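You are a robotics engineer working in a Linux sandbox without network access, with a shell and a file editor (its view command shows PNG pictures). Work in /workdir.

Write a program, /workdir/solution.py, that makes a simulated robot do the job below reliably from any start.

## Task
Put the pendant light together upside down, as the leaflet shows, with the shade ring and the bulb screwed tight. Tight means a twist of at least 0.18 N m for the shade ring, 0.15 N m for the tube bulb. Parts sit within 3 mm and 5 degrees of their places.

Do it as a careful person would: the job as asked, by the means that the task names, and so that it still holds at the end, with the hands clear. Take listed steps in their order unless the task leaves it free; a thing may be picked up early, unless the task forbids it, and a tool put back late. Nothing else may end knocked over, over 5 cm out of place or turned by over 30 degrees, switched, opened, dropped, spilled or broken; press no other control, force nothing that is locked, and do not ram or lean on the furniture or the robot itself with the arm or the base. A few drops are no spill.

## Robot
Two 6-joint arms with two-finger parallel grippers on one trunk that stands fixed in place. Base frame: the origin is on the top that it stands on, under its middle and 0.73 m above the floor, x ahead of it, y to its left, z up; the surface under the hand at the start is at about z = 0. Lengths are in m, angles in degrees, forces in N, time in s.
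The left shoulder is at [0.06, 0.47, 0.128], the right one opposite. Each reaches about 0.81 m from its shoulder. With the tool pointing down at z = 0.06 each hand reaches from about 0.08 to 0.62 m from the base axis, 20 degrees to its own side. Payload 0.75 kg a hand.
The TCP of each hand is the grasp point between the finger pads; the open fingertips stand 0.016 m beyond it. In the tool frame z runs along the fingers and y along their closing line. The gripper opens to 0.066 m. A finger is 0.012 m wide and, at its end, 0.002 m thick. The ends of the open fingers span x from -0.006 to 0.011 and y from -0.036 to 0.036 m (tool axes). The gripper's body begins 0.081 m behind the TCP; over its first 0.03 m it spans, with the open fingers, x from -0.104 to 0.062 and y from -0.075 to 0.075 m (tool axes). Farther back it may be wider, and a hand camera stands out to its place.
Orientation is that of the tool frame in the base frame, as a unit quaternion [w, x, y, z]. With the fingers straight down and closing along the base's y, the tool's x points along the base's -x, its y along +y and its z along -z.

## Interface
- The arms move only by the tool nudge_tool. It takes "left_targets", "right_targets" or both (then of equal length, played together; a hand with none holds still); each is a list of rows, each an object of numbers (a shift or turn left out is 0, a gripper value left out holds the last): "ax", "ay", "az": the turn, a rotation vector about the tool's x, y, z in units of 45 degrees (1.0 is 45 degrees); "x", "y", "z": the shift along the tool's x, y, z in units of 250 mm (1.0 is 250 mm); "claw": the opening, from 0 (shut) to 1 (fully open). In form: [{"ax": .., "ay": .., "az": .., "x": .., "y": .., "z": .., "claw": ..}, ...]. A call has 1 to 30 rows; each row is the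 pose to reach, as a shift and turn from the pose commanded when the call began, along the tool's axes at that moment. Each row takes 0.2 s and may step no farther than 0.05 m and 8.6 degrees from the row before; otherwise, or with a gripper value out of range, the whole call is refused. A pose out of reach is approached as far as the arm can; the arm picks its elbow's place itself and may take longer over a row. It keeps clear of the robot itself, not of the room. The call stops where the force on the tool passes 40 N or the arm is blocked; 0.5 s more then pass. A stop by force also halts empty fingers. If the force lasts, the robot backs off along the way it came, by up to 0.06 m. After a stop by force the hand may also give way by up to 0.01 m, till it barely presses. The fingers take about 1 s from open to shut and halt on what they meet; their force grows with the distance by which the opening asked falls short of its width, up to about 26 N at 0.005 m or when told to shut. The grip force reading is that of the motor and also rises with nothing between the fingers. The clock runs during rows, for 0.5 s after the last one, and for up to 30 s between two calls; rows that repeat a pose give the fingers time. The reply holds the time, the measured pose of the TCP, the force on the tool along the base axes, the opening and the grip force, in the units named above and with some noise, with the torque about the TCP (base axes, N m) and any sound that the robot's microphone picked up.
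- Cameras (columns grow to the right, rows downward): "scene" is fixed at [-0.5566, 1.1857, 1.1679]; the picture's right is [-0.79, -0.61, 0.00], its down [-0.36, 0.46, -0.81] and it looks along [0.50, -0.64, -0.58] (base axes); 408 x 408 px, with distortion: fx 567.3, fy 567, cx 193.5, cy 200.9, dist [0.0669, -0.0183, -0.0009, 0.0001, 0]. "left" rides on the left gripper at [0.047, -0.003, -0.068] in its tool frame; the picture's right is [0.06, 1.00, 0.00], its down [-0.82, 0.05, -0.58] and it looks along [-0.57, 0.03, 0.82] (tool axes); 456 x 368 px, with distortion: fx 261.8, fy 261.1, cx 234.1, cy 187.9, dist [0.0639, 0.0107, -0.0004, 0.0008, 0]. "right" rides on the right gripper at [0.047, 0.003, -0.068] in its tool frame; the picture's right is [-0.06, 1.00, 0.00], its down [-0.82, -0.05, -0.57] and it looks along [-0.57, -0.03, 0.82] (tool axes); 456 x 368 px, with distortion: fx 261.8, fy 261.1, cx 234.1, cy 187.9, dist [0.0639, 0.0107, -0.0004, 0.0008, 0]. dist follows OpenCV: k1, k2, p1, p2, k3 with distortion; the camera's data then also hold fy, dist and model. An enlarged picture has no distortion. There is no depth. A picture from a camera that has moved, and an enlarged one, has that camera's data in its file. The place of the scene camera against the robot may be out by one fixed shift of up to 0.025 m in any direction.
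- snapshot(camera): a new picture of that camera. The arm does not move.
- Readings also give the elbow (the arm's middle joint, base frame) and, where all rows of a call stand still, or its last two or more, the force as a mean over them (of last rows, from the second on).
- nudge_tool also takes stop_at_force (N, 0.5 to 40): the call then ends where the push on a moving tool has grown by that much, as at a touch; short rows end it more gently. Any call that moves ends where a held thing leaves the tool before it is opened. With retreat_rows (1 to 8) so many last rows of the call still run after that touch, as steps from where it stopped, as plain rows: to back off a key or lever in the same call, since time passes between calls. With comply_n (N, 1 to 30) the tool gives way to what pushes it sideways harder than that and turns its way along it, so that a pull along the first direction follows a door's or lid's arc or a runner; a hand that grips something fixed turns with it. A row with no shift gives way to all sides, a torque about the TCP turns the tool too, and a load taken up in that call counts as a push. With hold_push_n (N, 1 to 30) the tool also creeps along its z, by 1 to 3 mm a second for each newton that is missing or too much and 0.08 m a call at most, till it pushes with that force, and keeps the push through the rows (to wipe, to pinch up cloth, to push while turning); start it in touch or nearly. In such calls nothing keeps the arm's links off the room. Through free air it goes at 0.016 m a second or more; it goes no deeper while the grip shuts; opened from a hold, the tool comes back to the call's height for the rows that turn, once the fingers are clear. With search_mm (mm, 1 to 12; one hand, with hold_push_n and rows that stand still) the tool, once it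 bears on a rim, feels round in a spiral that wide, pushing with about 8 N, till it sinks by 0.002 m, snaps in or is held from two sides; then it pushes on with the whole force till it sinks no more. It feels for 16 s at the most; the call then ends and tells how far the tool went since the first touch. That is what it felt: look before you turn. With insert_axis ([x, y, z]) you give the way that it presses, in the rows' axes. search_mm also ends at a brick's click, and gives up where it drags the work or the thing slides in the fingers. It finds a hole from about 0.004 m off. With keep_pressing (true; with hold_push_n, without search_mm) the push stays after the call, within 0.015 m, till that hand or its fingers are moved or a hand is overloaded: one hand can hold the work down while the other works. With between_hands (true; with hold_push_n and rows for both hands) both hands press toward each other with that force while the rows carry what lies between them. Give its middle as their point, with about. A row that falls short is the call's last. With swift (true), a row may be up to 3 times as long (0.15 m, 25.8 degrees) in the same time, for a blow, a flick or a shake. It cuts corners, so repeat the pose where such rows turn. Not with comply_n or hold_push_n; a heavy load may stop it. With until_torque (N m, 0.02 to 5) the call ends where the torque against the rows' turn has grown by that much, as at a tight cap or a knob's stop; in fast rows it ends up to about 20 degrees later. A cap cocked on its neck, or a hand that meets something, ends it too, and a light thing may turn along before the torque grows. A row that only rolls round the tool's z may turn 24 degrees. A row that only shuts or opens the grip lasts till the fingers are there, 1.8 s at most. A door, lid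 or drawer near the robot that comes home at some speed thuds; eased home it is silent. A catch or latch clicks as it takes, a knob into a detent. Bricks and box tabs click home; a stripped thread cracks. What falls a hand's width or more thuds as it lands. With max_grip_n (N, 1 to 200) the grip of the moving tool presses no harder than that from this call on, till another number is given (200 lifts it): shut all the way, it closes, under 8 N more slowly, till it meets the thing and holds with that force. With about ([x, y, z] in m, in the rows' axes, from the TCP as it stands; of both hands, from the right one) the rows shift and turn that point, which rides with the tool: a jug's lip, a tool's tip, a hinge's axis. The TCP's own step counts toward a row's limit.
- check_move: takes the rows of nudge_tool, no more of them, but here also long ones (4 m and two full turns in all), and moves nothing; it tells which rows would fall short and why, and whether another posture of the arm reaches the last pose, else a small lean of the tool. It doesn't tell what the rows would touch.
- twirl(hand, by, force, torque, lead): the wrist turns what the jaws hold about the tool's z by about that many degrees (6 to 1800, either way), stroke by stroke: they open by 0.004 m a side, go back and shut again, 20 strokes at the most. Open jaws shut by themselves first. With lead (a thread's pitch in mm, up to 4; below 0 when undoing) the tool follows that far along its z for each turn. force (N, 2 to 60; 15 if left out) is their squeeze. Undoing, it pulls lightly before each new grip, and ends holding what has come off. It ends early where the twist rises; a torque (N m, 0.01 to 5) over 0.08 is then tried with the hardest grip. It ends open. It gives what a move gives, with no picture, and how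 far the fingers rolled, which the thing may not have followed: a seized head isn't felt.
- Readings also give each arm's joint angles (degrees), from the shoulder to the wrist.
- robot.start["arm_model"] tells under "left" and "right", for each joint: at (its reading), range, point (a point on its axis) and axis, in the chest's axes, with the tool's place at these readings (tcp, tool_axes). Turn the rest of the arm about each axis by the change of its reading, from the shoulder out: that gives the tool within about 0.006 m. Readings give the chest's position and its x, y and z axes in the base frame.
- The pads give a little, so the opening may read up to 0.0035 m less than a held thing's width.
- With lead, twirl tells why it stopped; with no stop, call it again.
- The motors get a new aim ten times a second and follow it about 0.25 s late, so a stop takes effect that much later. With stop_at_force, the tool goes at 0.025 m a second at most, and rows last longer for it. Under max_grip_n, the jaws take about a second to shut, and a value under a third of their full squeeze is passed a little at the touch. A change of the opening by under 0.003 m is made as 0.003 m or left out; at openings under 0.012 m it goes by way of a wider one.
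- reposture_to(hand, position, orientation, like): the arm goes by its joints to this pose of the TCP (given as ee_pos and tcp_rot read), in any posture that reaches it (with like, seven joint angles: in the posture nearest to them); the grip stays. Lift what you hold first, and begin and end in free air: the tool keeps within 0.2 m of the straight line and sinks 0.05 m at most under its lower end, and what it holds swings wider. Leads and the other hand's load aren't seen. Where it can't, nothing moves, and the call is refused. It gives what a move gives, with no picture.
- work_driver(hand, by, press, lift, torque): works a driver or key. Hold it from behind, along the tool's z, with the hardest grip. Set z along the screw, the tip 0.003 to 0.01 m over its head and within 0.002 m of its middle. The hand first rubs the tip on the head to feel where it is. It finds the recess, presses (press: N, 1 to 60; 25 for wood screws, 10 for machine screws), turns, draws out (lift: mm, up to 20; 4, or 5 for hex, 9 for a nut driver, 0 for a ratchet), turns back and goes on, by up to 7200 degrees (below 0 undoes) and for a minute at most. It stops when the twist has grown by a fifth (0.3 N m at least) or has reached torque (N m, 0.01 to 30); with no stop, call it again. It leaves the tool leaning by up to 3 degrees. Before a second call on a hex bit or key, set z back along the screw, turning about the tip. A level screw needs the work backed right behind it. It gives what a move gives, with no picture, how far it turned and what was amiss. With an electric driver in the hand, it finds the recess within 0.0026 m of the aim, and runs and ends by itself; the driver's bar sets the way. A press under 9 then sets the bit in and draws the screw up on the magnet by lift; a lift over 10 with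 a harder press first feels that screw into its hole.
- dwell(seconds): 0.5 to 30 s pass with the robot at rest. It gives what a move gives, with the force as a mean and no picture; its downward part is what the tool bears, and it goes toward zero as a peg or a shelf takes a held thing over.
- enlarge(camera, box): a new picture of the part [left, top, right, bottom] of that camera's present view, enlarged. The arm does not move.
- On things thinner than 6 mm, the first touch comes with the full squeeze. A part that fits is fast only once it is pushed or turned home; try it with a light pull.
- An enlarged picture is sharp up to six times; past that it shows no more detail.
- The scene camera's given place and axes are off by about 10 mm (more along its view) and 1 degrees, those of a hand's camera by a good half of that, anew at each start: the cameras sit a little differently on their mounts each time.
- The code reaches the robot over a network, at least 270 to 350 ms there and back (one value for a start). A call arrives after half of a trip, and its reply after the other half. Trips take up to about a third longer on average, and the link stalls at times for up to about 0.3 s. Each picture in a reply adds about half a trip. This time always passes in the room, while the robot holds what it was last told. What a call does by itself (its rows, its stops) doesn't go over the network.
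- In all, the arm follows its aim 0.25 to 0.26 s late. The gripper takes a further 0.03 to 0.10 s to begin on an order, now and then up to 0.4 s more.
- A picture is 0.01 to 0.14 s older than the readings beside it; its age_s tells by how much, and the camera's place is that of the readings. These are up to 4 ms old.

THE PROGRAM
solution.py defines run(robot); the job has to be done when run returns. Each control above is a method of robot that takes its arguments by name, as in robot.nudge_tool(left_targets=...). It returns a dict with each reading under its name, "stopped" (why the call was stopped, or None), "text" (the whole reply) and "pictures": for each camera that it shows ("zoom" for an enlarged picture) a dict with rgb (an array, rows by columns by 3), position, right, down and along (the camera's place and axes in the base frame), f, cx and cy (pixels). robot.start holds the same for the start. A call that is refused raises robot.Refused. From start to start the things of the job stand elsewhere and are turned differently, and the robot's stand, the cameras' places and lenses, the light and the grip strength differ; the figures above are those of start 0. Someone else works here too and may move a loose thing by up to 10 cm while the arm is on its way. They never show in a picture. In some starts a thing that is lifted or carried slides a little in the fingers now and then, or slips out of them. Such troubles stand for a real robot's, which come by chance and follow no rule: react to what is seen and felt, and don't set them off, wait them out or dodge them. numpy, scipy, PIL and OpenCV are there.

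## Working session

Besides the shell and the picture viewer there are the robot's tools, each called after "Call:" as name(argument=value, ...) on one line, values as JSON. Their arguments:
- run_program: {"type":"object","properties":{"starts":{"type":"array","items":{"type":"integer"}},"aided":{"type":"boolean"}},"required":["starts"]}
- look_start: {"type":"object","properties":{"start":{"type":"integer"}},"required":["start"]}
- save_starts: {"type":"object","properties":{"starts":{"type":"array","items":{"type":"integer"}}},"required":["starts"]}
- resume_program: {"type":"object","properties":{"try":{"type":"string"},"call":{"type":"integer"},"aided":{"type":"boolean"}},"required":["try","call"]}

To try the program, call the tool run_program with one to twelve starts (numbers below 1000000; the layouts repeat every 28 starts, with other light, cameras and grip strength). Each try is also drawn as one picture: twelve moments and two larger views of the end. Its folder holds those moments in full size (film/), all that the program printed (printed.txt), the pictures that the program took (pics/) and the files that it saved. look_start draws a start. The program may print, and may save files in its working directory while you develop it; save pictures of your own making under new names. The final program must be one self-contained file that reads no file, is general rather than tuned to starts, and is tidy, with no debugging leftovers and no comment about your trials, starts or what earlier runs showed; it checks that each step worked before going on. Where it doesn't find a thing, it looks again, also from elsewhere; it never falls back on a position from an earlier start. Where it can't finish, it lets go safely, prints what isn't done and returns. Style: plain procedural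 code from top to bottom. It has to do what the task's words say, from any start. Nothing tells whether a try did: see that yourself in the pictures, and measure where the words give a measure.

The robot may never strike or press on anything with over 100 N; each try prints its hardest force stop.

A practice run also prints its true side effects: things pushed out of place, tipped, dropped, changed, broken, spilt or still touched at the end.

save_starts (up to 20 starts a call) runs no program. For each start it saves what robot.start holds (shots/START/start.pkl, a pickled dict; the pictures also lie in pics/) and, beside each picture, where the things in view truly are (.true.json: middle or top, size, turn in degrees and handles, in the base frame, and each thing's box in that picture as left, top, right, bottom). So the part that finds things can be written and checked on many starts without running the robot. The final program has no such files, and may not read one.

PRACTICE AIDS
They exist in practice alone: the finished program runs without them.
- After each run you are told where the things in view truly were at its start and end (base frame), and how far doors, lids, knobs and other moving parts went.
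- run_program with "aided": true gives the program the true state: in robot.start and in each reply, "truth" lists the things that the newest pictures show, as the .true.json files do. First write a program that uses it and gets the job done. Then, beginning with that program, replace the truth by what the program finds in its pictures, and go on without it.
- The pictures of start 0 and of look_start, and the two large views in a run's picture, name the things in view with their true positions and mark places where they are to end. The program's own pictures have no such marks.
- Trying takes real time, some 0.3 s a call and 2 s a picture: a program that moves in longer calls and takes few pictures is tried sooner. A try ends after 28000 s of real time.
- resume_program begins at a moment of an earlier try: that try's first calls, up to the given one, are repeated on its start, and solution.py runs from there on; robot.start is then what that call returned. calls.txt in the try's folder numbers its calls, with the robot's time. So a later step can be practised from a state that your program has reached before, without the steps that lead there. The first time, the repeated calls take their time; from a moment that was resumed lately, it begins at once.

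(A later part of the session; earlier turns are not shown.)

```bash
cd /workdir; cat src/b_vision.py
```

```text
# ---------------------------------------------------------------- pictures

def sigmoid(x):
    return 1 / (1 + np.exp(-x))


def colour_maps(rgb):
    """For each colour of the kit, how well each pixel matches it."""
    smooth = cv2.GaussianBlur(rgb.astype(np.float32), (0, 0), 0.6)
    logs = np.log(smooth + 12)
    red, yellow, light = logs[..., 0] - logs[..., 1], logs[..., 1] - logs[..., 2], logs.mean(2)
    lively = light + 1.5 * np.maximum(red + yellow, -0.1)
    neutral = 1 - 1.3 * np.clip(red + yellow, -0.1, 0.6) - 2 * np.clip(-red - 0.08, 0, 0.3)
    return {
        "rgb": smooth,
        "gold": sigmoid((yellow - 0.55) * 8) * sigmoid((0.6 - red) * 10),
        "red": sigmoid((red - 0.52) * 10) * sigmoid((0.6 - yellow) * 8),
        "black": sigmoid((np.percentile(lively[:200], 65) - 0.75 - lively) * 5) * neutral,
        "white": 0.8 * (light - 2 * abs(red) - 2 * np.maximum(yellow, -0.05)),
    }


def project(view, points):
    """Pixels of points given in the camera's frame."""
    depth = np.maximum(points[:, 2], 1e-3)
    x, y = np.clip(points[:, 0] / depth, -3, 3), np.clip(points[:, 1] / depth, -3, 3)
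    k1, k2, p1, p2, _ = view["dist"]
    r2 = np.minimum(x * x + y * y, 2)
    scale = 1 + k1 * r2 + k2 * r2 * r2
    return np.c_[view["f"] * (x * scale + 2 * p1 * x * y + p2 * (r2 + 2 * x * x)) + view["cx"],
                 view["fy"] * (y * scale + 2 * p2 * x * y + p1 * (r2 + 2 * y * y)) + view["cy"]]


def sample(image, pixels, outside=0.0):
    return map_coordinates(image, [pixels[..., 1], pixels[..., 0]], order=1, cval=outside)


def mount(hand, error=None):
    """The camera's true pose in the tool's frame."""
    error = arms[hand]["error"] if error is None else error
    return arms[hand]["mount"] @ motion(error[6:])


def camera_pose(view, error=None):
    error = arms[view["hand"]]["error"] if error is None else error
    return forward(view["hand"], view["joints"] + error[:6])[0] @ mount(view["hand"], error)


def finger_corners(opening, side, back):
    """The corners of a finger's section, this far back from its tip."""
    inner, outer = opening / 2, opening / 2 + 0.002 + min(0.47 * back, 0.025)
    return [(x, side * y, FINGERTIP - back)
            for x in (0.009 + 0.19 * back, -0.002 - 0.2 * back) for y in (inner, outer)]


def look(hand):
    """Take a picture with a hand's camera and mark what its own fingers hide."""
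    view = dict(call("snapshot", camera=hand)["pictures"][hand])
    view.update(hand=hand, joints=read_joints(hand), opening=reading(hand, "grip_width"), maps=colour_maps(view["rgb"]))
    fingers = np.zeros(view["rgb"].shape[:2], np.uint8)
    for side in (-1, 1):
        corners = sum((finger_corners(view["opening"], side, back) for back in np.arange(0, 0.075, 0.01)), [])
        pixels = project(view, carry(inv(mount(hand)), corners))
        cv2.fillConvexPoly(fingers, cv2.convexHull(pixels.astype(np.int32)), 1)
    view["free"] = 1.0 - cv2.dilate(fingers, np.ones((9, 9), np.uint8))
    return view


# ---------------------------------------------------------------- edges of the parts

def first_hit(profile, eye, rays):
    """How far along each ray (in ray lengths) it meets a round part; inf if it doesn't."""
    corners = np.array(profile)
    (r0, z0), (dr, dz) = corners[:-1].T, np.diff(corners, axis=0).T
    flat = abs(dz) < 1e-6
    with np.errstate(all="ignore"):
        start, growth = r0 + dr / dz * (eye[2] - z0), dr / dz * rays[:, 2:]
        a = (rays[:, :2] ** 2).sum(1)[:, None] - growth ** 2
        b = (rays[:, :2] @ eye[:2])[:, None] - start * growth
        root = np.sqrt(b * b - a * (eye[:2] @ eye[:2] - start ** 2))
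        far = np.where(flat, (z0 - eye[2]) / rays[:, 2:], np.stack([(root - b) / a, (-root - b) / a]))
        radius = np.hypot(eye[0] + far * rays[:, :1], eye[1] + far * rays[:, 1:2])
        part = np.where(flat, (radius - r0) / dr, (eye[2] + far * rays[:, 2:] - z0) / dz)
    return np.where((part >= 0) & (part <= 1) & (far > 0), far, np.inf).min((0, 2))


def circle(radius, height, count):
    """Points of a level circle and its direction there."""
    angle = np.arange(count) * 2 * np.pi / count
    cos, sin = np.cos(angle), np.sin(angle)
    return np.c_[radius * cos, radius * sin, np.full(count, height)], np.c_[-sin, cos, 0 * sin]


def outline(profile, eye):
    """Points on a round part's outline as seen from the eye, with outward normals."""
    pieces = []
    for (r0, z0), (r1, z1) in zip(profile, profile[1:]):
        if r0 > 0:
            pieces.append(circle(r0, z0, 48))
        if abs(z1 - z0) > 0.001:
            slope = (r1 - r0) / (z1 - z0)
            cos = (r0 + slope * (eye[2] - z0)) / max(np.hypot(*eye[:2]), 1e-6)
            if abs(cos) < 1:
                count = int(abs(z1 - z0) / 0.003) + 1
                heights = z0 + (z1 - z0) * (np.arange(count) + 0.5) / count
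                radii = r0 + slope * (heights - z0)
                for angle in np.arctan2(eye[1], eye[0]) + np.array([1, -1]) * np.arccos(cos):
                    out = np.array([np.cos(angle), np.sin(angle)])
                    pieces.append((np.c_[radii[:, None] * out, heights], np.tile([*slope * out, 1], (count, 1))))
    points, along = map(np.vstack, zip(*pieces))
    normals = unit(np.cross(along, points - eye))
    ahead, behind = (np.isfinite(first_hit(profile, eye, points + gap * normals - eye)) for gap in (1e-4, -1e-4))
    normals[ahead] *= -1
    return points[ahead != behind], normals[ahead != behind]


def facing(points, along, eye, outward):
    """Edge points with their normals across the line of sight, on the outward side."""
    normals = unit(np.cross(along, points - eye))
    return points, normals * np.sign((normals * outward).sum(-1))[:, None]


def body_edges(eye):
    points, normals = outline(PROFILE["body"], eye)
    upper = points[:, 2] > 0.113
    edges = [(points[upper], normals[upper], "black")]
    for out in np.array([(1, 0, 0), (0, 1, 0), (-1, 0, 0), (0, -1, 0)]):
        if eye @ out < PLATE_HALF:
            along = np.cross([0, 0, 1], out)
            points = PLATE_HALF * (out + np.linspace(-0.9, 0.9, 14)[:, None] * along) + [0, 0, PLATE_TOP]
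            stem = [(0, PLATE_TOP), (0.012, PLATE_TOP), (0.028, 0.09), (0.028, 0.145), (0, 0.145)]
            points = points[first_hit(stem, eye, points - eye) > 1]
            edges.append((*facing(points, along, eye, out), "gold"))
    return edges


def shade_edges(eye):
    edges = []
    for radius, height, count, side in ((0.0935, SHADE_HEIGHT, 144, 1), (0.0205, 0.0025, 40, -1)):
        points, along = circle(radius, height, count)
        seen = first_hit(PROFILE["shade"], eye, points - eye) > 0.97
        edges.append((*facing(points[seen], along[seen], eye, side * points[seen] * [1, 1, 0]), "white"))
    return edges


def bulb_edges(eye, on_bench):
    """On the bench the glass is white. In the hand's shadow or over the shade, any contrast counts."""
    points, normals = outline(PROFILE["bulb"], eye)
    if on_bench:
        glass = points[:, 2] >= CAP_LENGTH
        return [(points[glass], normals[glass], "white")]
    seam, along = circle(0.0145, CAP_LENGTH, 48)
    seen = first_hit(PROFILE["bulb"], eye, seam - eye) > 0.99
    return [(points, normals, "any"), (*facing(seam[seen], along[seen], eye, np.array([0, 0, -1])), "any")]


def finger_edges(eye, opening):
    """The upper, end and inner edge of both fingers."""
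    edges = []
    for side in (-1, 1):
        upper = np.array([0.009, side * opening / 2, FINGERTIP])
        lower = np.array([-0.0017, side * opening / 2, FINGERTIP])
        for start, along, outward in ((upper, np.array([0.18, side * 0.47, -1]) * 0.025, (1, 0, 0)),
                                      (upper, lower - upper, (0, -side, 0)),
                                      (lower, np.array([-0.16, 0, -1]) * 0.03, (0, -side, 0))):
            points = start + np.linspace(0.12, 0.88, 14)[:, None] * along
            edges.append((*facing(points, along, eye, np.array(outward)), "black"))
    return edges


def visible_edges(view, name, pose, blockers):
    """Edges of a thing at a pose (camera frame) that show among the blockers.

    Before something of its own colour an edge is lost, except that brass on brass still shows some contrast.
    """
    eye = inv(pose)[:3, 3]
    if name == "fingers":
        return finger_edges(eye, view["opening"])
    if name == "body":
        edges = body_edges(eye)
    elif name == "shade":
        edges = shade_edges(eye)
    elif name == "bulb":
        edges = bulb_edges(eye, carry(camera_pose(view), middle(name, pose))[2] < 0.06)
    else:
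        edges = [(*outline(PROFILE[name], eye), COLOUR[name])]
    visible = []
    for points, normals, colour in edges:
        seen = sample(view["free"], project(view, carry(pose, points))) > 0.9
        backed_alike = np.zeros(len(points), bool)
        for gap in (-0.0012, 0.0012) if blockers else ():
            hits = []
            for other, other_pose in blockers:
                there = inv(other_pose) @ pose
                source = carry(there, eye)
                hits.append(first_hit(PROFILE[other], source, carry(there, points + gap * normals) - source))
            alike = np.array([COLOUR[other] == colour for other, _ in blockers])[np.argmin(hits, 0)]
            seen &= np.min(hits, 0) > 0.98
            backed_alike = alike & np.isfinite(np.min(hits, 0))
        visible.append((points[seen & ~backed_alike], normals[seen & ~backed_alike], colour))
        if name == "collar":
            visible.append((points[seen & backed_alike], normals[seen & backed_alike], "any"))
    return visible


def find_edges(view, colour, points, normals, span):
    """Along each normal (camera frame), the pixel where the colour ends, and how clearly."""
    pixels = project(view, points)
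    across = unit(project(view, points + 1e-4 * normals) - pixels)
    steps = np.arange(-span - 2, span + 2.01, 0.5)
    line = pixels[:, None] + steps[:, None] * across[:, None]
    rgb = np.stack([sample(view["maps"]["rgb"][..., channel], line, np.nan) for channel in range(3)], -1)
    if colour == "any":
        fall = 2 * norm(np.log((rgb[:, :-6] + 12) / (rgb[:, 6:] + 12)), axis=2)
    else:
        match = sample(view["maps"][colour], line, np.nan)
        fall = match[:, :-6] - match[:, 6:]
    fall, steps, rows = np.nan_to_num(fall), steps[3:-3], np.arange(len(points))
    best = np.argmax(fall * (1 - 0.3 * (steps / (span + 1)) ** 2), 1)
    strength = fall[rows, best]
    change = np.nan_to_num(norm(rgb[:, 2:-4] - rgb[:, 4:-2], axis=2))
    best = np.argmax(np.where(abs(np.arange(len(steps)) - best[:, None]) <= 3, change, -1), 1)
    best = np.clip(best, 1, len(steps) - 2)
    before, peak, after = (change[rows, best + k] for k in (-1, 0, 1))
    offset = steps[best] + 0.5 * np.clip(0.5 * (before - after) / np.minimum(before - 2 * peak + after, -1e-6), -1, 1)
    return pixels + offset[:, None] * across, across, np.clip(strength / 0.3, 0, 1) * (strength > 0.1)


def fit(view, name, guess, doubt, span, blockers=()):
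    """Fit a thing's edges to a picture from a guessed pose (camera frame).

    doubt is the likely error of the guess along the thing's own axes, span how far (m) to seek.
    Gives the pose, the weight matrix of that measurement, and the count and share of edges that agree.
    """
    # The seventh unknown is how far (pixels) blur and shadow move all edges outward.
    change, prior = np.zeros(7), np.diag(1 / np.square([*doubt, 0.3]))
    reach = np.clip(view["f"] * span / norm(carry(guess, [0, 0, HEIGHT.get(name, 0)])), 3, 30)
    for pixel_span in np.geomspace(reach, 2, 5):
        pose, found = guess @ motion(change), []
        for points, normals, colour in visible_edges(view, name, pose, blockers):
            if len(points):
                found.append((points, *find_edges(view, colour, carry(pose, points),
                                                  normals @ pose[:3, :3].T, pixel_span)))
        if not found:
            return {"pose": guess, "count": 0, "share": 0}
        points, pixels, across, clear = map(np.concatenate, zip(*found))
        for _ in range(5):
            misses = [((project(view, carry(guess @ motion(change + nudge), points)) - pixels) * across).sum(1)
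                      for nudge in 1e-5 * np.eye(7, k=-1)]
            miss = misses[0] + change[6]
            slope = np.c_[(np.array(misses[1:]) - misses[0]).T / 1e-5, np.ones(len(miss))]
            weight = clear / (1 + (miss / (pixel_span / 3.5)) ** 2) / (pixel_span / 2) ** 2
            weights = slope.T @ (slope * weight[:, None])
            change -= np.linalg.solve(weights + prior, slope.T @ (weight * miss) + prior @ change)
    agree = (abs(miss) < 1.2) & (clear > 0.4)
    weights = weights[:6, :6] - np.outer(weights[6, :6], weights[6, :6]) / (weights[6, 6] + prior[6, 6])
    return {"pose": guess @ motion(change), "weights": weights, "count": agree.sum(), "share": agree.mean()}


def doubt(sideways, upward, tilt_degrees, spin_degrees=0.01):
    return np.r_[sideways, sideways, upward, np.radians([tilt_degrees, tilt_degrees, spin_degrees])]


# ---------------------------------------------------------------- calibration

def note(view, name, result):
    """Keep a measurement of the fingers or of a thing at rest for the calibration."""
    floor = doubt(0.0002, 0.0003, 0.15, 0.15) if name == "fingers" else doubt(0.0006, 0.0006, 0.2, 0.2)
    spread = inv(result["weights"] + 1e-3 * np.eye(6)) + np.diag(floor ** 2)
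    sightings.append({"hand": view["hand"], "joints": view["joints"], "name": name, "pose": result["pose"],
                      "scale": np.linalg.cholesky(inv(spread)).T})


def calibrate():
    """Find the joint offsets and camera places that best explain all sightings."""
    names = sorted({seen["name"] for seen in sightings} - {"fingers"})

    def unpack(values):
        errors = dict(zip(HANDS, values[:24].reshape(2, 12) * ERROR_SIZE))
        slides = values[24:].reshape(-1, 3) * [0.02, 0.02, 0.2]
        return errors, {name: shifted(places[name], [x, y, 0]) @ spin(np.degrees(turn))
                        for name, (x, y, turn) in zip(names, slides)}

    def misfit(values):
        errors, poses = unpack(values)
        parts = [values]
        for seen in sightings:
            error = errors[seen["hand"]]
            if seen["name"] == "fingers":
                expected = inv(mount(seen["hand"], error))
            else:
                expected = inv(camera_pose(seen, error)) @ poses[seen["name"]]
            miss = seen["scale"] @ difference(seen["pose"], expected)
            parts.append(miss / (1 + miss @ miss / 25) ** 0.35)
        return np.concatenate(parts)

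    start = np.r_[np.concatenate([arms[hand]["error"] / ERROR_SIZE for hand in HANDS]), np.zeros(3 * len(names))]
    errors, poses = unpack(least_squares(misfit, start, ftol=1e-4, max_nfev=25).x)
    places.update(poses)
    for hand in HANDS:
        arms[hand]["error"] = errors[hand]


def sight_fingers(view):
    """Measure where the camera sits, from the edges of the fingers in its picture."""
    guess = inv(mount(view["hand"]))
    edges = finger_edges(inv(guess)[:3, 3], view["opening"])
    points, normals = (np.vstack([edge[k] for edge in edges]) for k in (0, 1))

    def contrast(pose):
        inside, outside = (sample(view["maps"]["black"], project(view, carry(pose, points + gap * normals)))
                           for gap in (-0.0012, 0.0012))
        return (inside - outside).sum()

    steps = np.arange(-0.015, 0.0151, 0.0015)
    guess = max((shifted(guess, shift) for shift in itertools.product(steps, steps, steps[::2])), key=contrast)
    result = fit(view, "fingers", guess, doubt(0.004, 0.004, 1, 1), 0.003)
    if result["share"] > 0.5:
        note(view, "fingers", result)
    return result["share"] > 0.5
```

```bash
cd /workdir; cat src/c_find.py src/d_plan.py
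```

```text
# ---------------------------------------------------------------- finding things

CELL = 0.0025
GRID = np.stack(np.meshgrid(np.arange(0.0, 0.66, CELL), np.arange(-0.62, 0.56, CELL), indexing="ij"), -1)


def stencil(name, heading):
    """Seen from above and turned by heading: the cells that a thing covers and those around it."""
    span = np.arange(-48, 49) * CELL if name == "shade" else np.arange(-32, 33) * CELL
    x, y = np.meshgrid(span, span, indexing="ij")
    along, across = np.moveaxis(np.stack([x, y], -1) @ spin(heading)[:2, :2], -1, 0)
    radius = np.hypot(x, y)
    if name == "body":
        edge = np.maximum(abs(along), abs(across))
        return edge < 0.055, (edge > 0.065) & (edge < 0.078)
    if name == "shade":
        return (radius > 0.03) & (radius < 0.085), (radius > 0.1) & (radius < 0.115)
    if name == "bulb":
        glass = np.hypot(along - np.clip(along, -0.003, 0.034), across)
        neck = (along > -0.05) & (along < 0) & (abs(across) < np.maximum(0.011, 0.019 + 0.3 * along))
        inside = (glass < 0.019) | neck
        near, far = (cv2.dilate(inside.astype(np.uint8), cv2.getStructuringElement(cv2.MORPH_ELLIPSE, (k, k))) > 0
                     for k in (5, 11))
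        return inside, far & ~near
    return (radius > 0.019) & (radius < 0.027), (radius < 0.011) | (radius > 0.033) & (radius < 0.038)


def lying_pose(name, place, heading, level):
    """A thing as it would lie on a level with its middle over this place."""
    if name == "bulb":
        turn = spin(heading)[:3, :3] @ rotation([0, np.pi / 2, 0])
        return frame(turn, [*place, level + BULB_RADIUS] - turn[:, 2] * BULB_LENGTH / 2)
    return frame(spin(heading)[:3, :3], [*place, level])


def local_mean(values, shown, cells):
    """The mean of the shown values under a stencil at each place; nan where too few are shown."""
    kernel = (cells / cells.sum()).astype(np.float32)
    share, total = (cv2.filter2D(image, -1, kernel, borderType=cv2.BORDER_CONSTANT) for image in (shown, shown * values))
    return np.where(share > 0.65, total / np.maximum(share, 0.1), np.nan)


def peaks(view, name, level, region=True):
    """Likely (place, heading) pairs of a thing, from the picture laid flat at a level."""
    points = np.c_[GRID.reshape(-1, 2), np.full(GRID[..., 0].size, level)]
    in_camera = carry(inv(camera_pose(view)), points)
    pixels = project(view, in_camera)
    shown = (sample(view["free"], pixels) * (in_camera[:, 2] > 0.02)).reshape(GRID.shape[:2]).astype(np.float32)
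    colour = "gold" if name == "body" else COLOUR[name]
    match = sample(view["maps"][colour], pixels).reshape(shown.shape)
    headings = {"body": range(-45, 45, 9), "bulb": range(0, 360, 12)}.get(name, [0])
    scores = []
    for heading in headings:
        inside, around = stencil(name, heading)
        if name == "bulb":      # it has to stand out from the brightest of what is around it
            backdrop = np.log(np.maximum(local_mean(np.exp(3 * match), shown, around), 1)) / 3
        else:
            backdrop = local_mean(match, shown, around)
        scores.append(np.nan_to_num(local_mean(match, shown, inside) - backdrop))
    best, which = np.max(scores, 0) * region, np.argmax(scores, 0)
    found = []
    while len(found) < 4 and best.max() > 0.15:
        cell = np.unravel_index(best.argmax(), best.shape)
        found.append((GRID[cell], headings[which[cell]]))
        best[norm(GRID - GRID[cell], axis=2) < max(0.035, RADIUS[name])] = 0
    return found


def leaning(name, centre, around, slopes):
    """Poses of a round part that slopes down by these angles away from another thing's axis."""
    outward = centre - places[around][:3, 3]
    turns = (spin(np.degrees(np.arctan2(outward[1], outward[0])))[:3, :3] @ rotation([0, slope, 0]) for slope in slopes)
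    return [frame(turn, centre - turn[:, 2] * HEIGHT[name] / 2) for turn in turns]


def guesses(view, name):
    """Likely poses of a thing: on the bench and, for the part in work, also on the lamp."""
    if name == "body":
        return [lying_pose(name, *peak, 0) for peak in peaks(view, name, PLATE_TOP)]
    poses = []
    for place, heading in peaks(view, name, {"shade": 0.045, "bulb": 0.03}.get(name, 0.022)):
        pose = lying_pose(name, place, heading, BOARD_TOP)
        if name in RINGS and in_dish([*place, 0.04]):
            centre = np.r_[place, ground([[*place, 0.04]], name)[0] + HEIGHT[name] / 2 + 0.003]
            poses += leaning(name, centre, "shade", (0, -0.35))
        poses.append(settled(name, pose) if name in RINGS else pose)
    if name == in_work():
        poses += [home(name, lift=lift) for lift in (0, 0.011)]
        if name in RINGS:
            for place, _ in peaks(view, name, 0.142, norm(GRID - places["body"][:2, 3], axis=2) < 0.08):
                poses += leaning(name, np.r_[place, 0.135 + HEIGHT[name] / 2], "body", (0, -0.35, 0.35, 0.8))
    return poses


def measure(view, name, guess, doubt_of_guess, span, blockers=(), least_share=0.6):
    """Fit a thing near a guessed pose (base frame); the result's "world" is where it is. None if it isn't."""
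    camera = camera_pose(view)
    result = fit(view, name, inv(camera) @ guess, doubt_of_guess, span,
                 [(other, inv(camera) @ pose) for other, pose in blockers])
    result["world"] = camera @ result["pose"]
    return result if result["share"] > least_share and result["count"] > 32 * least_share else None


def plausible(name, pose):
    """Whether a thing could lie so: on something, and not inside a fixture or another part."""
    centre = middle(name, pose)
    if name == "body":
        return abs(pose[2, 3]) < 0.04
    local = carry(inv(places["body"]), [centre])
    if centre[2] > 0.1:
        return name == in_work() and norm(local[0, :2]) < 0.085 and centre[2] < 0.2
    return (-0.012 < centre[2] - ground([centre], name)[0] < 0.045
            and box_distance(FIXTURES, local) > (0.016 if name == "bulb" else 0)
            and all(norm(centre - middle(other, there)) > 0.025 for other, there in others(name) if other != "shade"))


def hiding(name):
    """The things that may hide a part."""
    return others(name) + [("foot", places["body"])]


def quality(result):
    return result["share"] * result["count"] ** 0.5


def find(view, name):
    """Seek a thing anywhere in a picture. The result's "merit" tells how sure and near it is."""
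    found = []
    for guess in guesses(view, name):
        if name in ("body", "shade"):
            result = measure(view, name, guess, doubt(0.012, 0.012, 4, 5), 0.012, hiding(name) if name == "shade" else ())
        else:
            result = measure(view, name, guess, doubt(0.008, 0.008, 10), 0.007, hiding(name))
        edge_on = result and name in RINGS and abs(unit(result["pose"][:3, 3]) @ result["pose"][:3, 2]) < 0.4
        if result and result["share"] > 0.67 and not edge_on and plausible(name, result["world"]):
            result["merit"] = result["share"] * min(1, result["count"] / 60) - 0.5 * norm(result["pose"][:3, 3])
            found.append(result)
    return max(found, key=lambda result: result["merit"], default=None)


def settled(name, pose, unsure=0.3):
    """A measured pose as the part would rest there, with its y axis level. A slope under unsure counts as none."""
    centre, axis = middle(name, pose), pose[:3, 2] * (np.sign(pose[2, 2]) if name in RINGS else 1)
    heading, slope = np.degrees(np.arctan2(axis[1], axis[0])), np.arccos(np.clip(axis[2], -1, 1))
    local = carry(inv(places["body"]), centre)[:2]
    overhang = local - np.clip(local, *np.outer([-1, 1], np.subtract(BOARD_HALF, 0.003)))
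    off_sticks = local - np.clip(local, *(STICKS[0][:2] + np.outer([-1, 1], (0.01, 0.015))))
    if name in RINGS and (0 if slope > 0.2 else 0.006) < norm(overhang) < 0.027 and slope < 0.7:
        heading = np.degrees(np.arctan2(*(places["body"][:2, :2] @ overhang)[::-1]))
        slope = np.arcsin(BOARD_TOP / (RADIUS[name] + max(0, norm(overhang) - 0.005)))
    elif name == "washer" and 0 < norm(off_sticks) < 0.04 and centre[2] < 0.04:
        heading, slope = np.degrees(np.arctan2(*(places["body"][:2, :2] @ off_sticks)[::-1])), 0.19
    elif slope < (0.06 if name == "shade" else 0.1 if centre[2] > 0.1 else unsure):
        heading, slope = 0, 0
    turn = spin(heading)[:3, :3] @ rotation([0, slope, 0])
    lowest = ground([centre], name, -0.003)[0] + (BULB_RADIUS if name == "bulb" else HEIGHT[name] / 2)
    centre[2] = max(centre[2], lowest - 0.002)
    return frame(turn, centre - turn[:, 2] * HEIGHT[name] / 2)


# ---------------------------------------------------------------- room for the hands

def box_points(low, high):
    spans = (np.linspace(a, b, int((b - a) / 0.012) + 2) for a, b in zip(low, high))
    points = np.array(list(itertools.product(*spans)))
    return points[(np.isclose(points, low) | np.isclose(points, high)).any(1)]


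# The gripper behind its fingers, in the tool's frame: rail, camera, housing and wrist.
HAND_POINTS = np.vstack([box_points(low, high) for low, high in (
    ((-0.032, -0.075, -0.115), (0.032, 0.075, -0.081)),
    ((0.03, -0.016, -0.105), (0.062, 0.016, -0.065)),
    ((-0.09, -0.025, -0.12), (-0.03, 0.025, -0.1)),
    ((-0.106, -0.025, -0.165), (-0.03, 0.025, -0.12)),
    ((-0.04, -0.04, -0.24), (0.04, 0.04, -0.115)))])
# Boxes as (middle, half size). Around the body: its plate, the battens, the block and the leaflet.
FIXTURES = [((0, 0, 0), (0.061, 0.061, PLATE_TOP)), ((0, 0, 0), (0.07, 0.05, 0.03)), ((0, 0, 0), (0.05, 0.07, 0.03)),
            ((0.06, -0.24, 0), (0.025, 0.025, 0.034)), ((0.4, 0.465, 0), (0.25, 0.3, 0.27))]
# What parts may lie on: the board, the washer's sticks and the plate.
STICKS = ((0.06, -0.14, 0), (0.028, 0.017, 0.02))
SUPPORTS = [((0, 0, 0), (*BOARD_HALF, BOARD_TOP)), STICKS, FIXTURES[0]]
# In the base frame: the robot's mast and the feet of its arms.
ROBOT_PARTS = [((0, 0, 0.5), (0.04, 0.04, 0.5)), ((0.06, 0.47, 0.1), (0.07, 0.07, 0.1)),
               ((0.06, -0.47, 0.1), (0.07, 0.07, 0.1))]


def finger_points(opening):
    return np.array([(x, side * (opening / 2 + y), FINGERTIP - back)
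                     for back in np.r_[0, 0.004, 0.008:0.1:0.008] for side in (-1, 1)
                     for x in np.linspace(-0.004 - 0.28 * back, 0.01 + 0.22 * back, 3)
                     for y in (0, 0.003 + min(0.47 * back, 0.025))])


def part_points(name, pose):
    return carry(pose, np.vstack([circle(radius, height, 16)[0] for radius, height in PROFILE[name]]))


def box_distance(boxes, points):
    centres, halves = np.array(boxes).transpose(1, 0, 2)
    beyond = abs(points[:, None] - centres) - halves
    return (norm(np.maximum(beyond, 0), axis=2) + np.minimum(beyond.max(2), 0)).min()


def profile_distance(profile, points):
    corners = np.array(profile)
    flat = np.c_[np.hypot(points[:, 0], points[:, 1]), points[:, 2]]
    flat = flat[((flat < corners.max(0) + 0.06) & (flat > corners.min(0) - 0.06)).all(1)]
    offsets, steps = flat[:, None] - corners[:-1], np.diff(corners, axis=0)
    part = np.clip((offsets * steps).sum(2) / (steps ** 2).sum(1), 0, 1)
    return norm(offsets - part[..., None] * steps, axis=2).min(initial=0.06)


def dish_level(points):
    """Height of the shade's inside under each point that is in or over it, else 0."""
    if "shade" not in places:
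        return np.zeros(len(points))
    local = carry(inv(places["shade"]), points)
    radius = norm(local[:, :2], axis=1)
    above = local[:, 2] - np.interp(radius, [0.047, 0.0935], [0.0025, 0.0315])
    return np.where((radius < SHADE_RADIUS) & (above > -0.015), np.asarray(points)[:, 2] - above, 0)


def in_dish(point):
    return dish_level([point])[0] > 0


def ground(points, name, margin=0.0):
    """Height of what a part, or the fingers that take it, would meet under each point."""
    local, level = carry(inv(places["body"]), points), np.zeros(len(points))
    for centre, half in SUPPORTS:
        level[(abs(local - centre) < np.add(half, margin))[:, :2].all(1)] = half[2]
    return level if name == "shade" else np.maximum(level, dish_level(points))


def clearance(points, things):
    """Least distance from the points to the robot, the fixtures and the given (name, pose) things."""
    local = carry(inv(places["body"]), points)
    return min(box_distance(ROBOT_PARTS, points), box_distance(FIXTURES, local), profile_distance(STEM, local),
               *(profile_distance(PROFILE[name], carry(inv(pose), points)) for name, pose in things))


def others(name):
    return [(other, pose) for other, pose in places.items() if other != name]


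def in_work():
    """The part that is to be fitted or tightened next."""
    return next((name for name in SEAT if name not in (tight if name in THREAD else fitted)), None)


def lamp(body):
    """The body and the parts on it, as (name, pose) things."""
    return [("body", body), ("foot", body)] + [(part, home(part, body)) for part in fitted]


def home(name, body=None, lift=0.0):
    """A part's pose on the body."""
    body = places["body"] if body is None else body
    return frame(place=body[:3, 3] + [0, 0, SEAT[name] + lift])


# ---------------------------------------------------------------- planning grips

# A way to grip: the point between the pads in the part's frame and in the tool's, the opening to
# come with, the width held, and the leans (degrees from the part's axis) that the tool may have.
Grip = namedtuple("Grip", "on_part on_tool opening width leans")
RING_LEANS = (15, 0, 30, -15, 45, -30, -45)
TIP = (0.003, 0, 0.011)
# Per part: first the grip for fitting it, then a narrow one for getting it out of a tight spot.
GRIPS = {name: [Grip((0, 0, height), TIP, FULL_OPENING, 2 * RADIUS[name], RING_LEANS),
                Grip((0, 0.023, height), TIP, 0.022, 0.007, RING_LEANS)]
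         for name, height in (("collar", 0.007), ("washer", 0.002), ("ring", 0.008))}
GRIPS["shade"] = [Grip((0, 0.094, 0.036), TIP, 0.026, 0.004, (0,))]
GRIPS["bulb"] = [Grip((0, 0, 0.062), (0.0035, 0, 0.003), 0.062, 0.043, (-45, -38, -52, 45, -70, 70, -90, 90, 0)),
                 Grip((0, 0, 0.015), TIP, 0.04, 0.026, (-90, 90, -110, 110, -130, 130))]
AMPLE_ROOM = 0.009      # round the hand, where a later grip is counted on
ENOUGH_ROOM = 0.012     # more is no better


def backed(tool, rise):
    """The tool drawn back along its fingers till it is this much higher."""
    return shifted(tool, tool[:3, 2] * rise / tool[2, 2])


def way_out(tool, rise):
    """The way from a grip: first straight up, then back along the fingers."""
    return backed(shifted(tool, [0, 0, min(rise, 0.02)]), max(rise - 0.02, 0))


def aloft(tool, load=None):
    """The tool raised till it clears the lamp with its load, a (name, hold) pair."""
    points = np.vstack([HAND_POINTS, finger_points(0), *([part_points(load[0], inv(load[1]))] if load else [])])
    top = SEAT["shade"] + SHADE_HEIGHT if "shade" in fitted else SOCKET_TOP + 0.01
    return shifted(tool, [0, 0, max(0, top + 0.02 - carry(tool, points)[:, 2].min())])


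def room_at(hand, name, tool, hold, opening, things):
    """Least room for the hand on its way to and from a grip; below zero if it can't get there."""
    path = [way_out(tool, rise) for rise in np.arange(0, 0.061, 0.01)]
    top = aloft(path[-1], (name, hold))
    if any(posture(hand, pose) is None for pose in (top, tool)):
        return -1
    centre = middle(name, tool @ inv(hold))
    if ground([centre], name)[0] > 0.025 or in_dish(centre):    # the fingertips may touch what it lies on
        path[0] = way_out(tool, 0.008)
    path += [shifted(path[-1], [0, 0, rise]) for rise in np.arange(0.015, top[2, 3] - path[-1][2, 3], 0.015)]
    shape, low = np.vstack([HAND_POINTS, finger_points(opening)]), carry(tool, HAND_POINTS)
    return min(ENOUGH_ROOM, (low[:, 2] - ground(low, name, 0.005)).min(),
               clearance(np.vstack([carry(pose, shape) for pose in path]), things))


def lean_of(hold):
    return np.degrees(np.arctan2(hold[2, 0], -hold[2, 2]))


def fitting_turn(hand, name, hold, body, spare=True):
    """The best turn about the socket (a pose) for fitting a part that is held so; None if there is none."""
    if name == "bulb" and not -65 < lean_of(hold) < -28:     # else the hand's camera can't see its neck
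        return None
    shape = np.vstack([HAND_POINTS, finger_points(GRIPS[name][0].opening)[48:]])
    things, choices = [("shade", home("shade", body))] * (name not in ("collar", "shade")), []
    if clearance(carry(home(name, body, 0.003) @ hold, shape), things) < (0.006 if spare else 0.002):
        return None
    for turn in map(spin, range(0, 360, 10)):
        tool = home(name, body, 0.003) @ turn @ hold
        high = aloft(tool, (name, hold))
        angles = posture(hand, high, spare)
        if angles is not None and posture(hand, tool, spare) is not None:
            strain = max(norm(wrist_offset(hand, high)), 0.55) + 0.005 * abs(angles[5]) - 0.1 * min(angles[4], 0.7)
            choices.append((strain, len(choices), turn))
    return min(choices)[2] if choices else None


def grip_choices(name, pose, grip, hands, for_fitting):
    """The (cost, hand, lean, tool pose) of all ways to apply a grip that keep the fingertips off the ground."""
    tips = np.vstack([finger_points(width)[:12] for width in (grip.opening, grip.width)])
    best_lean = 15 if name in RINGS else grip.leans[0]
    most_slant = 0.75 if name == "bulb" and not for_fitting else 0.15      # of the closing line
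    for lean, yaw in itertools.product(grip.leans, range(0, 360, 15)):
        tool = pose @ spin(yaw) @ frame(downward(0, lean), grip.on_part - downward(0, lean) @ grip.on_tool)
        ends = carry(tool, tips)
        floor = ground(ends, name, 0.004)
        rise = max(0, (floor - ends[:, 2]).max() + (-0.002 if name == "washer" else 0.0015))
        if tool[2, 2] < -0.57 and abs(tool[2, 1]) < most_slant and rise < 0.007:
            tool[2, 3] += rise
            cost = rise + 0.002 * (tilt(tool) / 45) ** 2 + 0.02 * abs(tool[2, 1])
            cost += 2 * np.ptp(floor) * (name == "washer")      # else the fingers might take its sticks too
            cost += 0.005 * for_fitting * ((lean - best_lean) / 45) ** 2
            for hand in hands:
                turning = norm(difference(tool_pose(hand), tool)[3:])
                repeats = sum(which == hand and norm(difference(failed, tool) * [10, 10, 10, 1, 1, 1]) < 0.55
                              for which, failed in failed_grips)
                effort = 0.005 * norm(wrist_offset(hand, tool)) + 0.0005 * turning + 0.0015 * (turning > 0.25)
                yield cost + effort + 0.004 * repeats, hand, lean, tool


def plan_grip(name, pose, things, hands=HANDS, for_fitting=True, least_room=0.004):
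    """The best (hand, tool pose, grip) for taking a part at a pose; None if there is no room or reach."""
    for least, grip in list(itertools.product((least_room, 0), GRIPS[name]))[:1 if for_fitting else None]:
        best, best_score, fits = None, -np.inf, {}
        for cost, hand, lean, tool in sorted(grip_choices(name, pose, grip, hands, for_fitting), key=lambda c: c[0]):
            if ENOUGH_ROOM - cost <= best_score:
                break
            hold = inv(pose) @ tool
            room = room_at(hand, name, tool, hold, grip.opening, things) if fits.get((hand, lean), True) else -1
            if room > least and room - cost > best_score:
                if for_fitting and (hand, lean) not in fits:
                    fits[hand, lean] = fitting_turn(hand, name, hold, places["body"]) is not None
                if fits.get((hand, lean), True):
                    best, best_score = (hand, tool, grip), room - cost
        if best:
            return best
    return None


def easy_to_take(name, pose):
    """Whether a part at this pose can well be gripped for fitting when its turn comes."""
    things = others(name)
    if name not in ("collar", "shade"):
        things = [thing for thing in things if thing[0] != "shade"] + [("shade", home("shade"))]
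    return plan_grip(name, pose, things, least_room=AMPLE_ROOM) is not None


def free_places(name, near):
    """The (place, level) pairs where a part has level room to lie, the roomy and near ones first."""
    far_side = places["body"][0, 3] + BOARD_HALF[0] - 0.03      # the bench ends soon beyond the board
    spots, chosen = [], []
    for place in itertools.product(np.arange(0.11, far_side, 0.025), np.arange(-0.38, 0.39, 0.025)):
        around = circle(max(RADIUS[name], HEIGHT[name] / 2) + 0.006, 0.025, 16)[0] + [*place, 0]
        level, free = ground(around, name), clearance(around, others(name))
        if np.ptp(level) == 0 and free > 0.015 and norm(place - places["body"][:2, 3]) > 0.15:
            spots.append((0.05 * norm(place - near) - free, place, level[0]))
    for _, place, level in sorted(spots):
        if all(norm(place - other) > 0.04 for other, _ in chosen):
            chosen.append((np.array(place), level))
    return chosen


def plan_spot(hand, name, hold, grip, near):
    """A pose to lay a held part in, if possible one from which it is easy to take; None if there is none."""
    second_best = None
    for place, level in free_places(name, near):
        toward = arms[hand]["point"][1][:2] - place
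        for heading in np.degrees(np.arctan2(toward[1], toward[0])) + np.array(sorted(range(-150, 181, 30), key=abs)):
            spot = lying_pose(name, place, heading, level)
            if (spot @ hold)[2, 2] > 0:
                spot = spot @ spin(180)
            if room_at(hand, name, spot @ hold, hold, grip.opening, others(name)) > AMPLE_ROOM:
                if easy_to_take(name, spot):
                    return spot
                second_best = spot if second_best is None else second_best
                if name != "bulb":
                    break
    return second_best
```

```bash
cd /workdir; cat mk.sh; cat dev/tr.sh; ls dev; cat dev/drop.py; dev/tr.sh 032 46 70
```

```text
#!/bin/bash
# mk.sh "<files>" [try call]
cd /workdir
{ cat $1; if [ -n "$2" ]; then echo "_RESUME=('$2',$3)"; else echo "_RESUME=None"; fi; cat dev/harness.py; } > solution.py
python3 -m py_compile solution.py
#!/bin/bash
# short story of runs
for d in /workdir/runs/$1_start${2:-*}; do echo "== $(basename $d)"; grep -E "DROP|TROUBLE|sought|laid|PICK.*False|force on" $d/trace.txt | sed -E 's/RuntimeError: //; s/TROUBLE (s[0-9]+ n[0-9]+|none|None)/T/; s/ \[.(fit_part|screw|seek|survey).*//; s/^ *([0-9]+) +[0-9]+/\1/; s/ +/ /g' | cut -c1-110 | uniq -f1 | head -${3:-14}; done
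base.py
calib.pkl
calib.py
camerr.py
ck_bulbheld.pkl
ck_bulbin.pkl
ck_bulbtight.pkl
ck_collar.pkl
ck_ringdone.pkl
ck_ringheld.pkl
ck_ringon.pkl
ck_shade.pkl
ck_tight.pkl
ck_washer.pkl
collect.py
drop.py
ev.py
exp1.py
exp10.py
exp2.py
exp3.py
exp4.py
exp5.py
exp6.py
exp7.py
exp8.py
exp9.py
fing.py
harness.py
kinfit.py
lg.py
meas.py
mont.py
motion.py
mv.py
off.py
plan.py
replay.py
servo.py
sub.py
t1.py
t10.py
t11.py
t12.py
t13.py
t14.py
t15.py
t16.py
t17.py
t18.py
t2.py
t3.py
t4.py
t5.py
t6.py
t7.py
t8.py
t9.py
tr.sh
vis0.py
world.py

# ---- dev only: let parts fall near the socket, to practise the recoveries
MOST_TROUBLES = 20
_put_on = put_on; _DROPPED = set()
def put_on(hand, body):
    name, hold = arms[hand]['holds']
    if name in _DROPS and name not in _DROPPED:
        _DROPPED.add(name)
        rng = np.random.default_rng(int(abs(_LOG[0][2]['left_ee_pos'][0]) * 1e4) + 7919 * len(name) + ord(name[0]) + _SEED)
        p = fitting_pose(hand, name, hold, body, ENTRY[name] + 0.024)
        d = unit((arms[hand]['origin'][:3, 3] - body[:3, 3]) * [1, 1, 0]) * rng.uniform(0, _FAR)
        travel(hand, aloft(shifted(p, d), (name, hold)))
        set_claw(hand, arms[hand]['grip'].opening); call('dwell', seconds=2)
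        _t('DROP', name, d * 1000, _tr(name))
        lose_hold(hand)
    return _put_on(hand, body)
== 032_start46
35 PICK right bulb False
57 laid [ -56.1 -243. 35.7] t90 true [ -57 -238 34] t90
152 DROP washer [ 16.1 -33.3 0. ] true [ 15 -22 139] t21
152 T the washer has slipped out of the fingers
156 sought washer [ 13.6 -23.4 144. ] t20 true [ 15 -22 139] t21
207 DROP ring [-54.4 -92.4 0. ] true [ -69 -114 19] t180
207 T the ring has slipped out of the fingers
211 sought ring [ -68.9 -116.5 30.7] t0 true [ -69 -114 19] t180
363 T the ring is not both tight and home
461 T the ring doesn't lie still
605 T the ring is not both tight and home
979 T the ring is no longer there
983 sought ring [ -1.6 -2.4 143.8] t0 true [ 0 1 138] t180
1079 T the ring doesn't lie still
1325 T the ring is not both tight and home
2102 T the ring doesn't sit well
2120 T the ring doesn't lie still
2273 T the ring is not both tight and home
```

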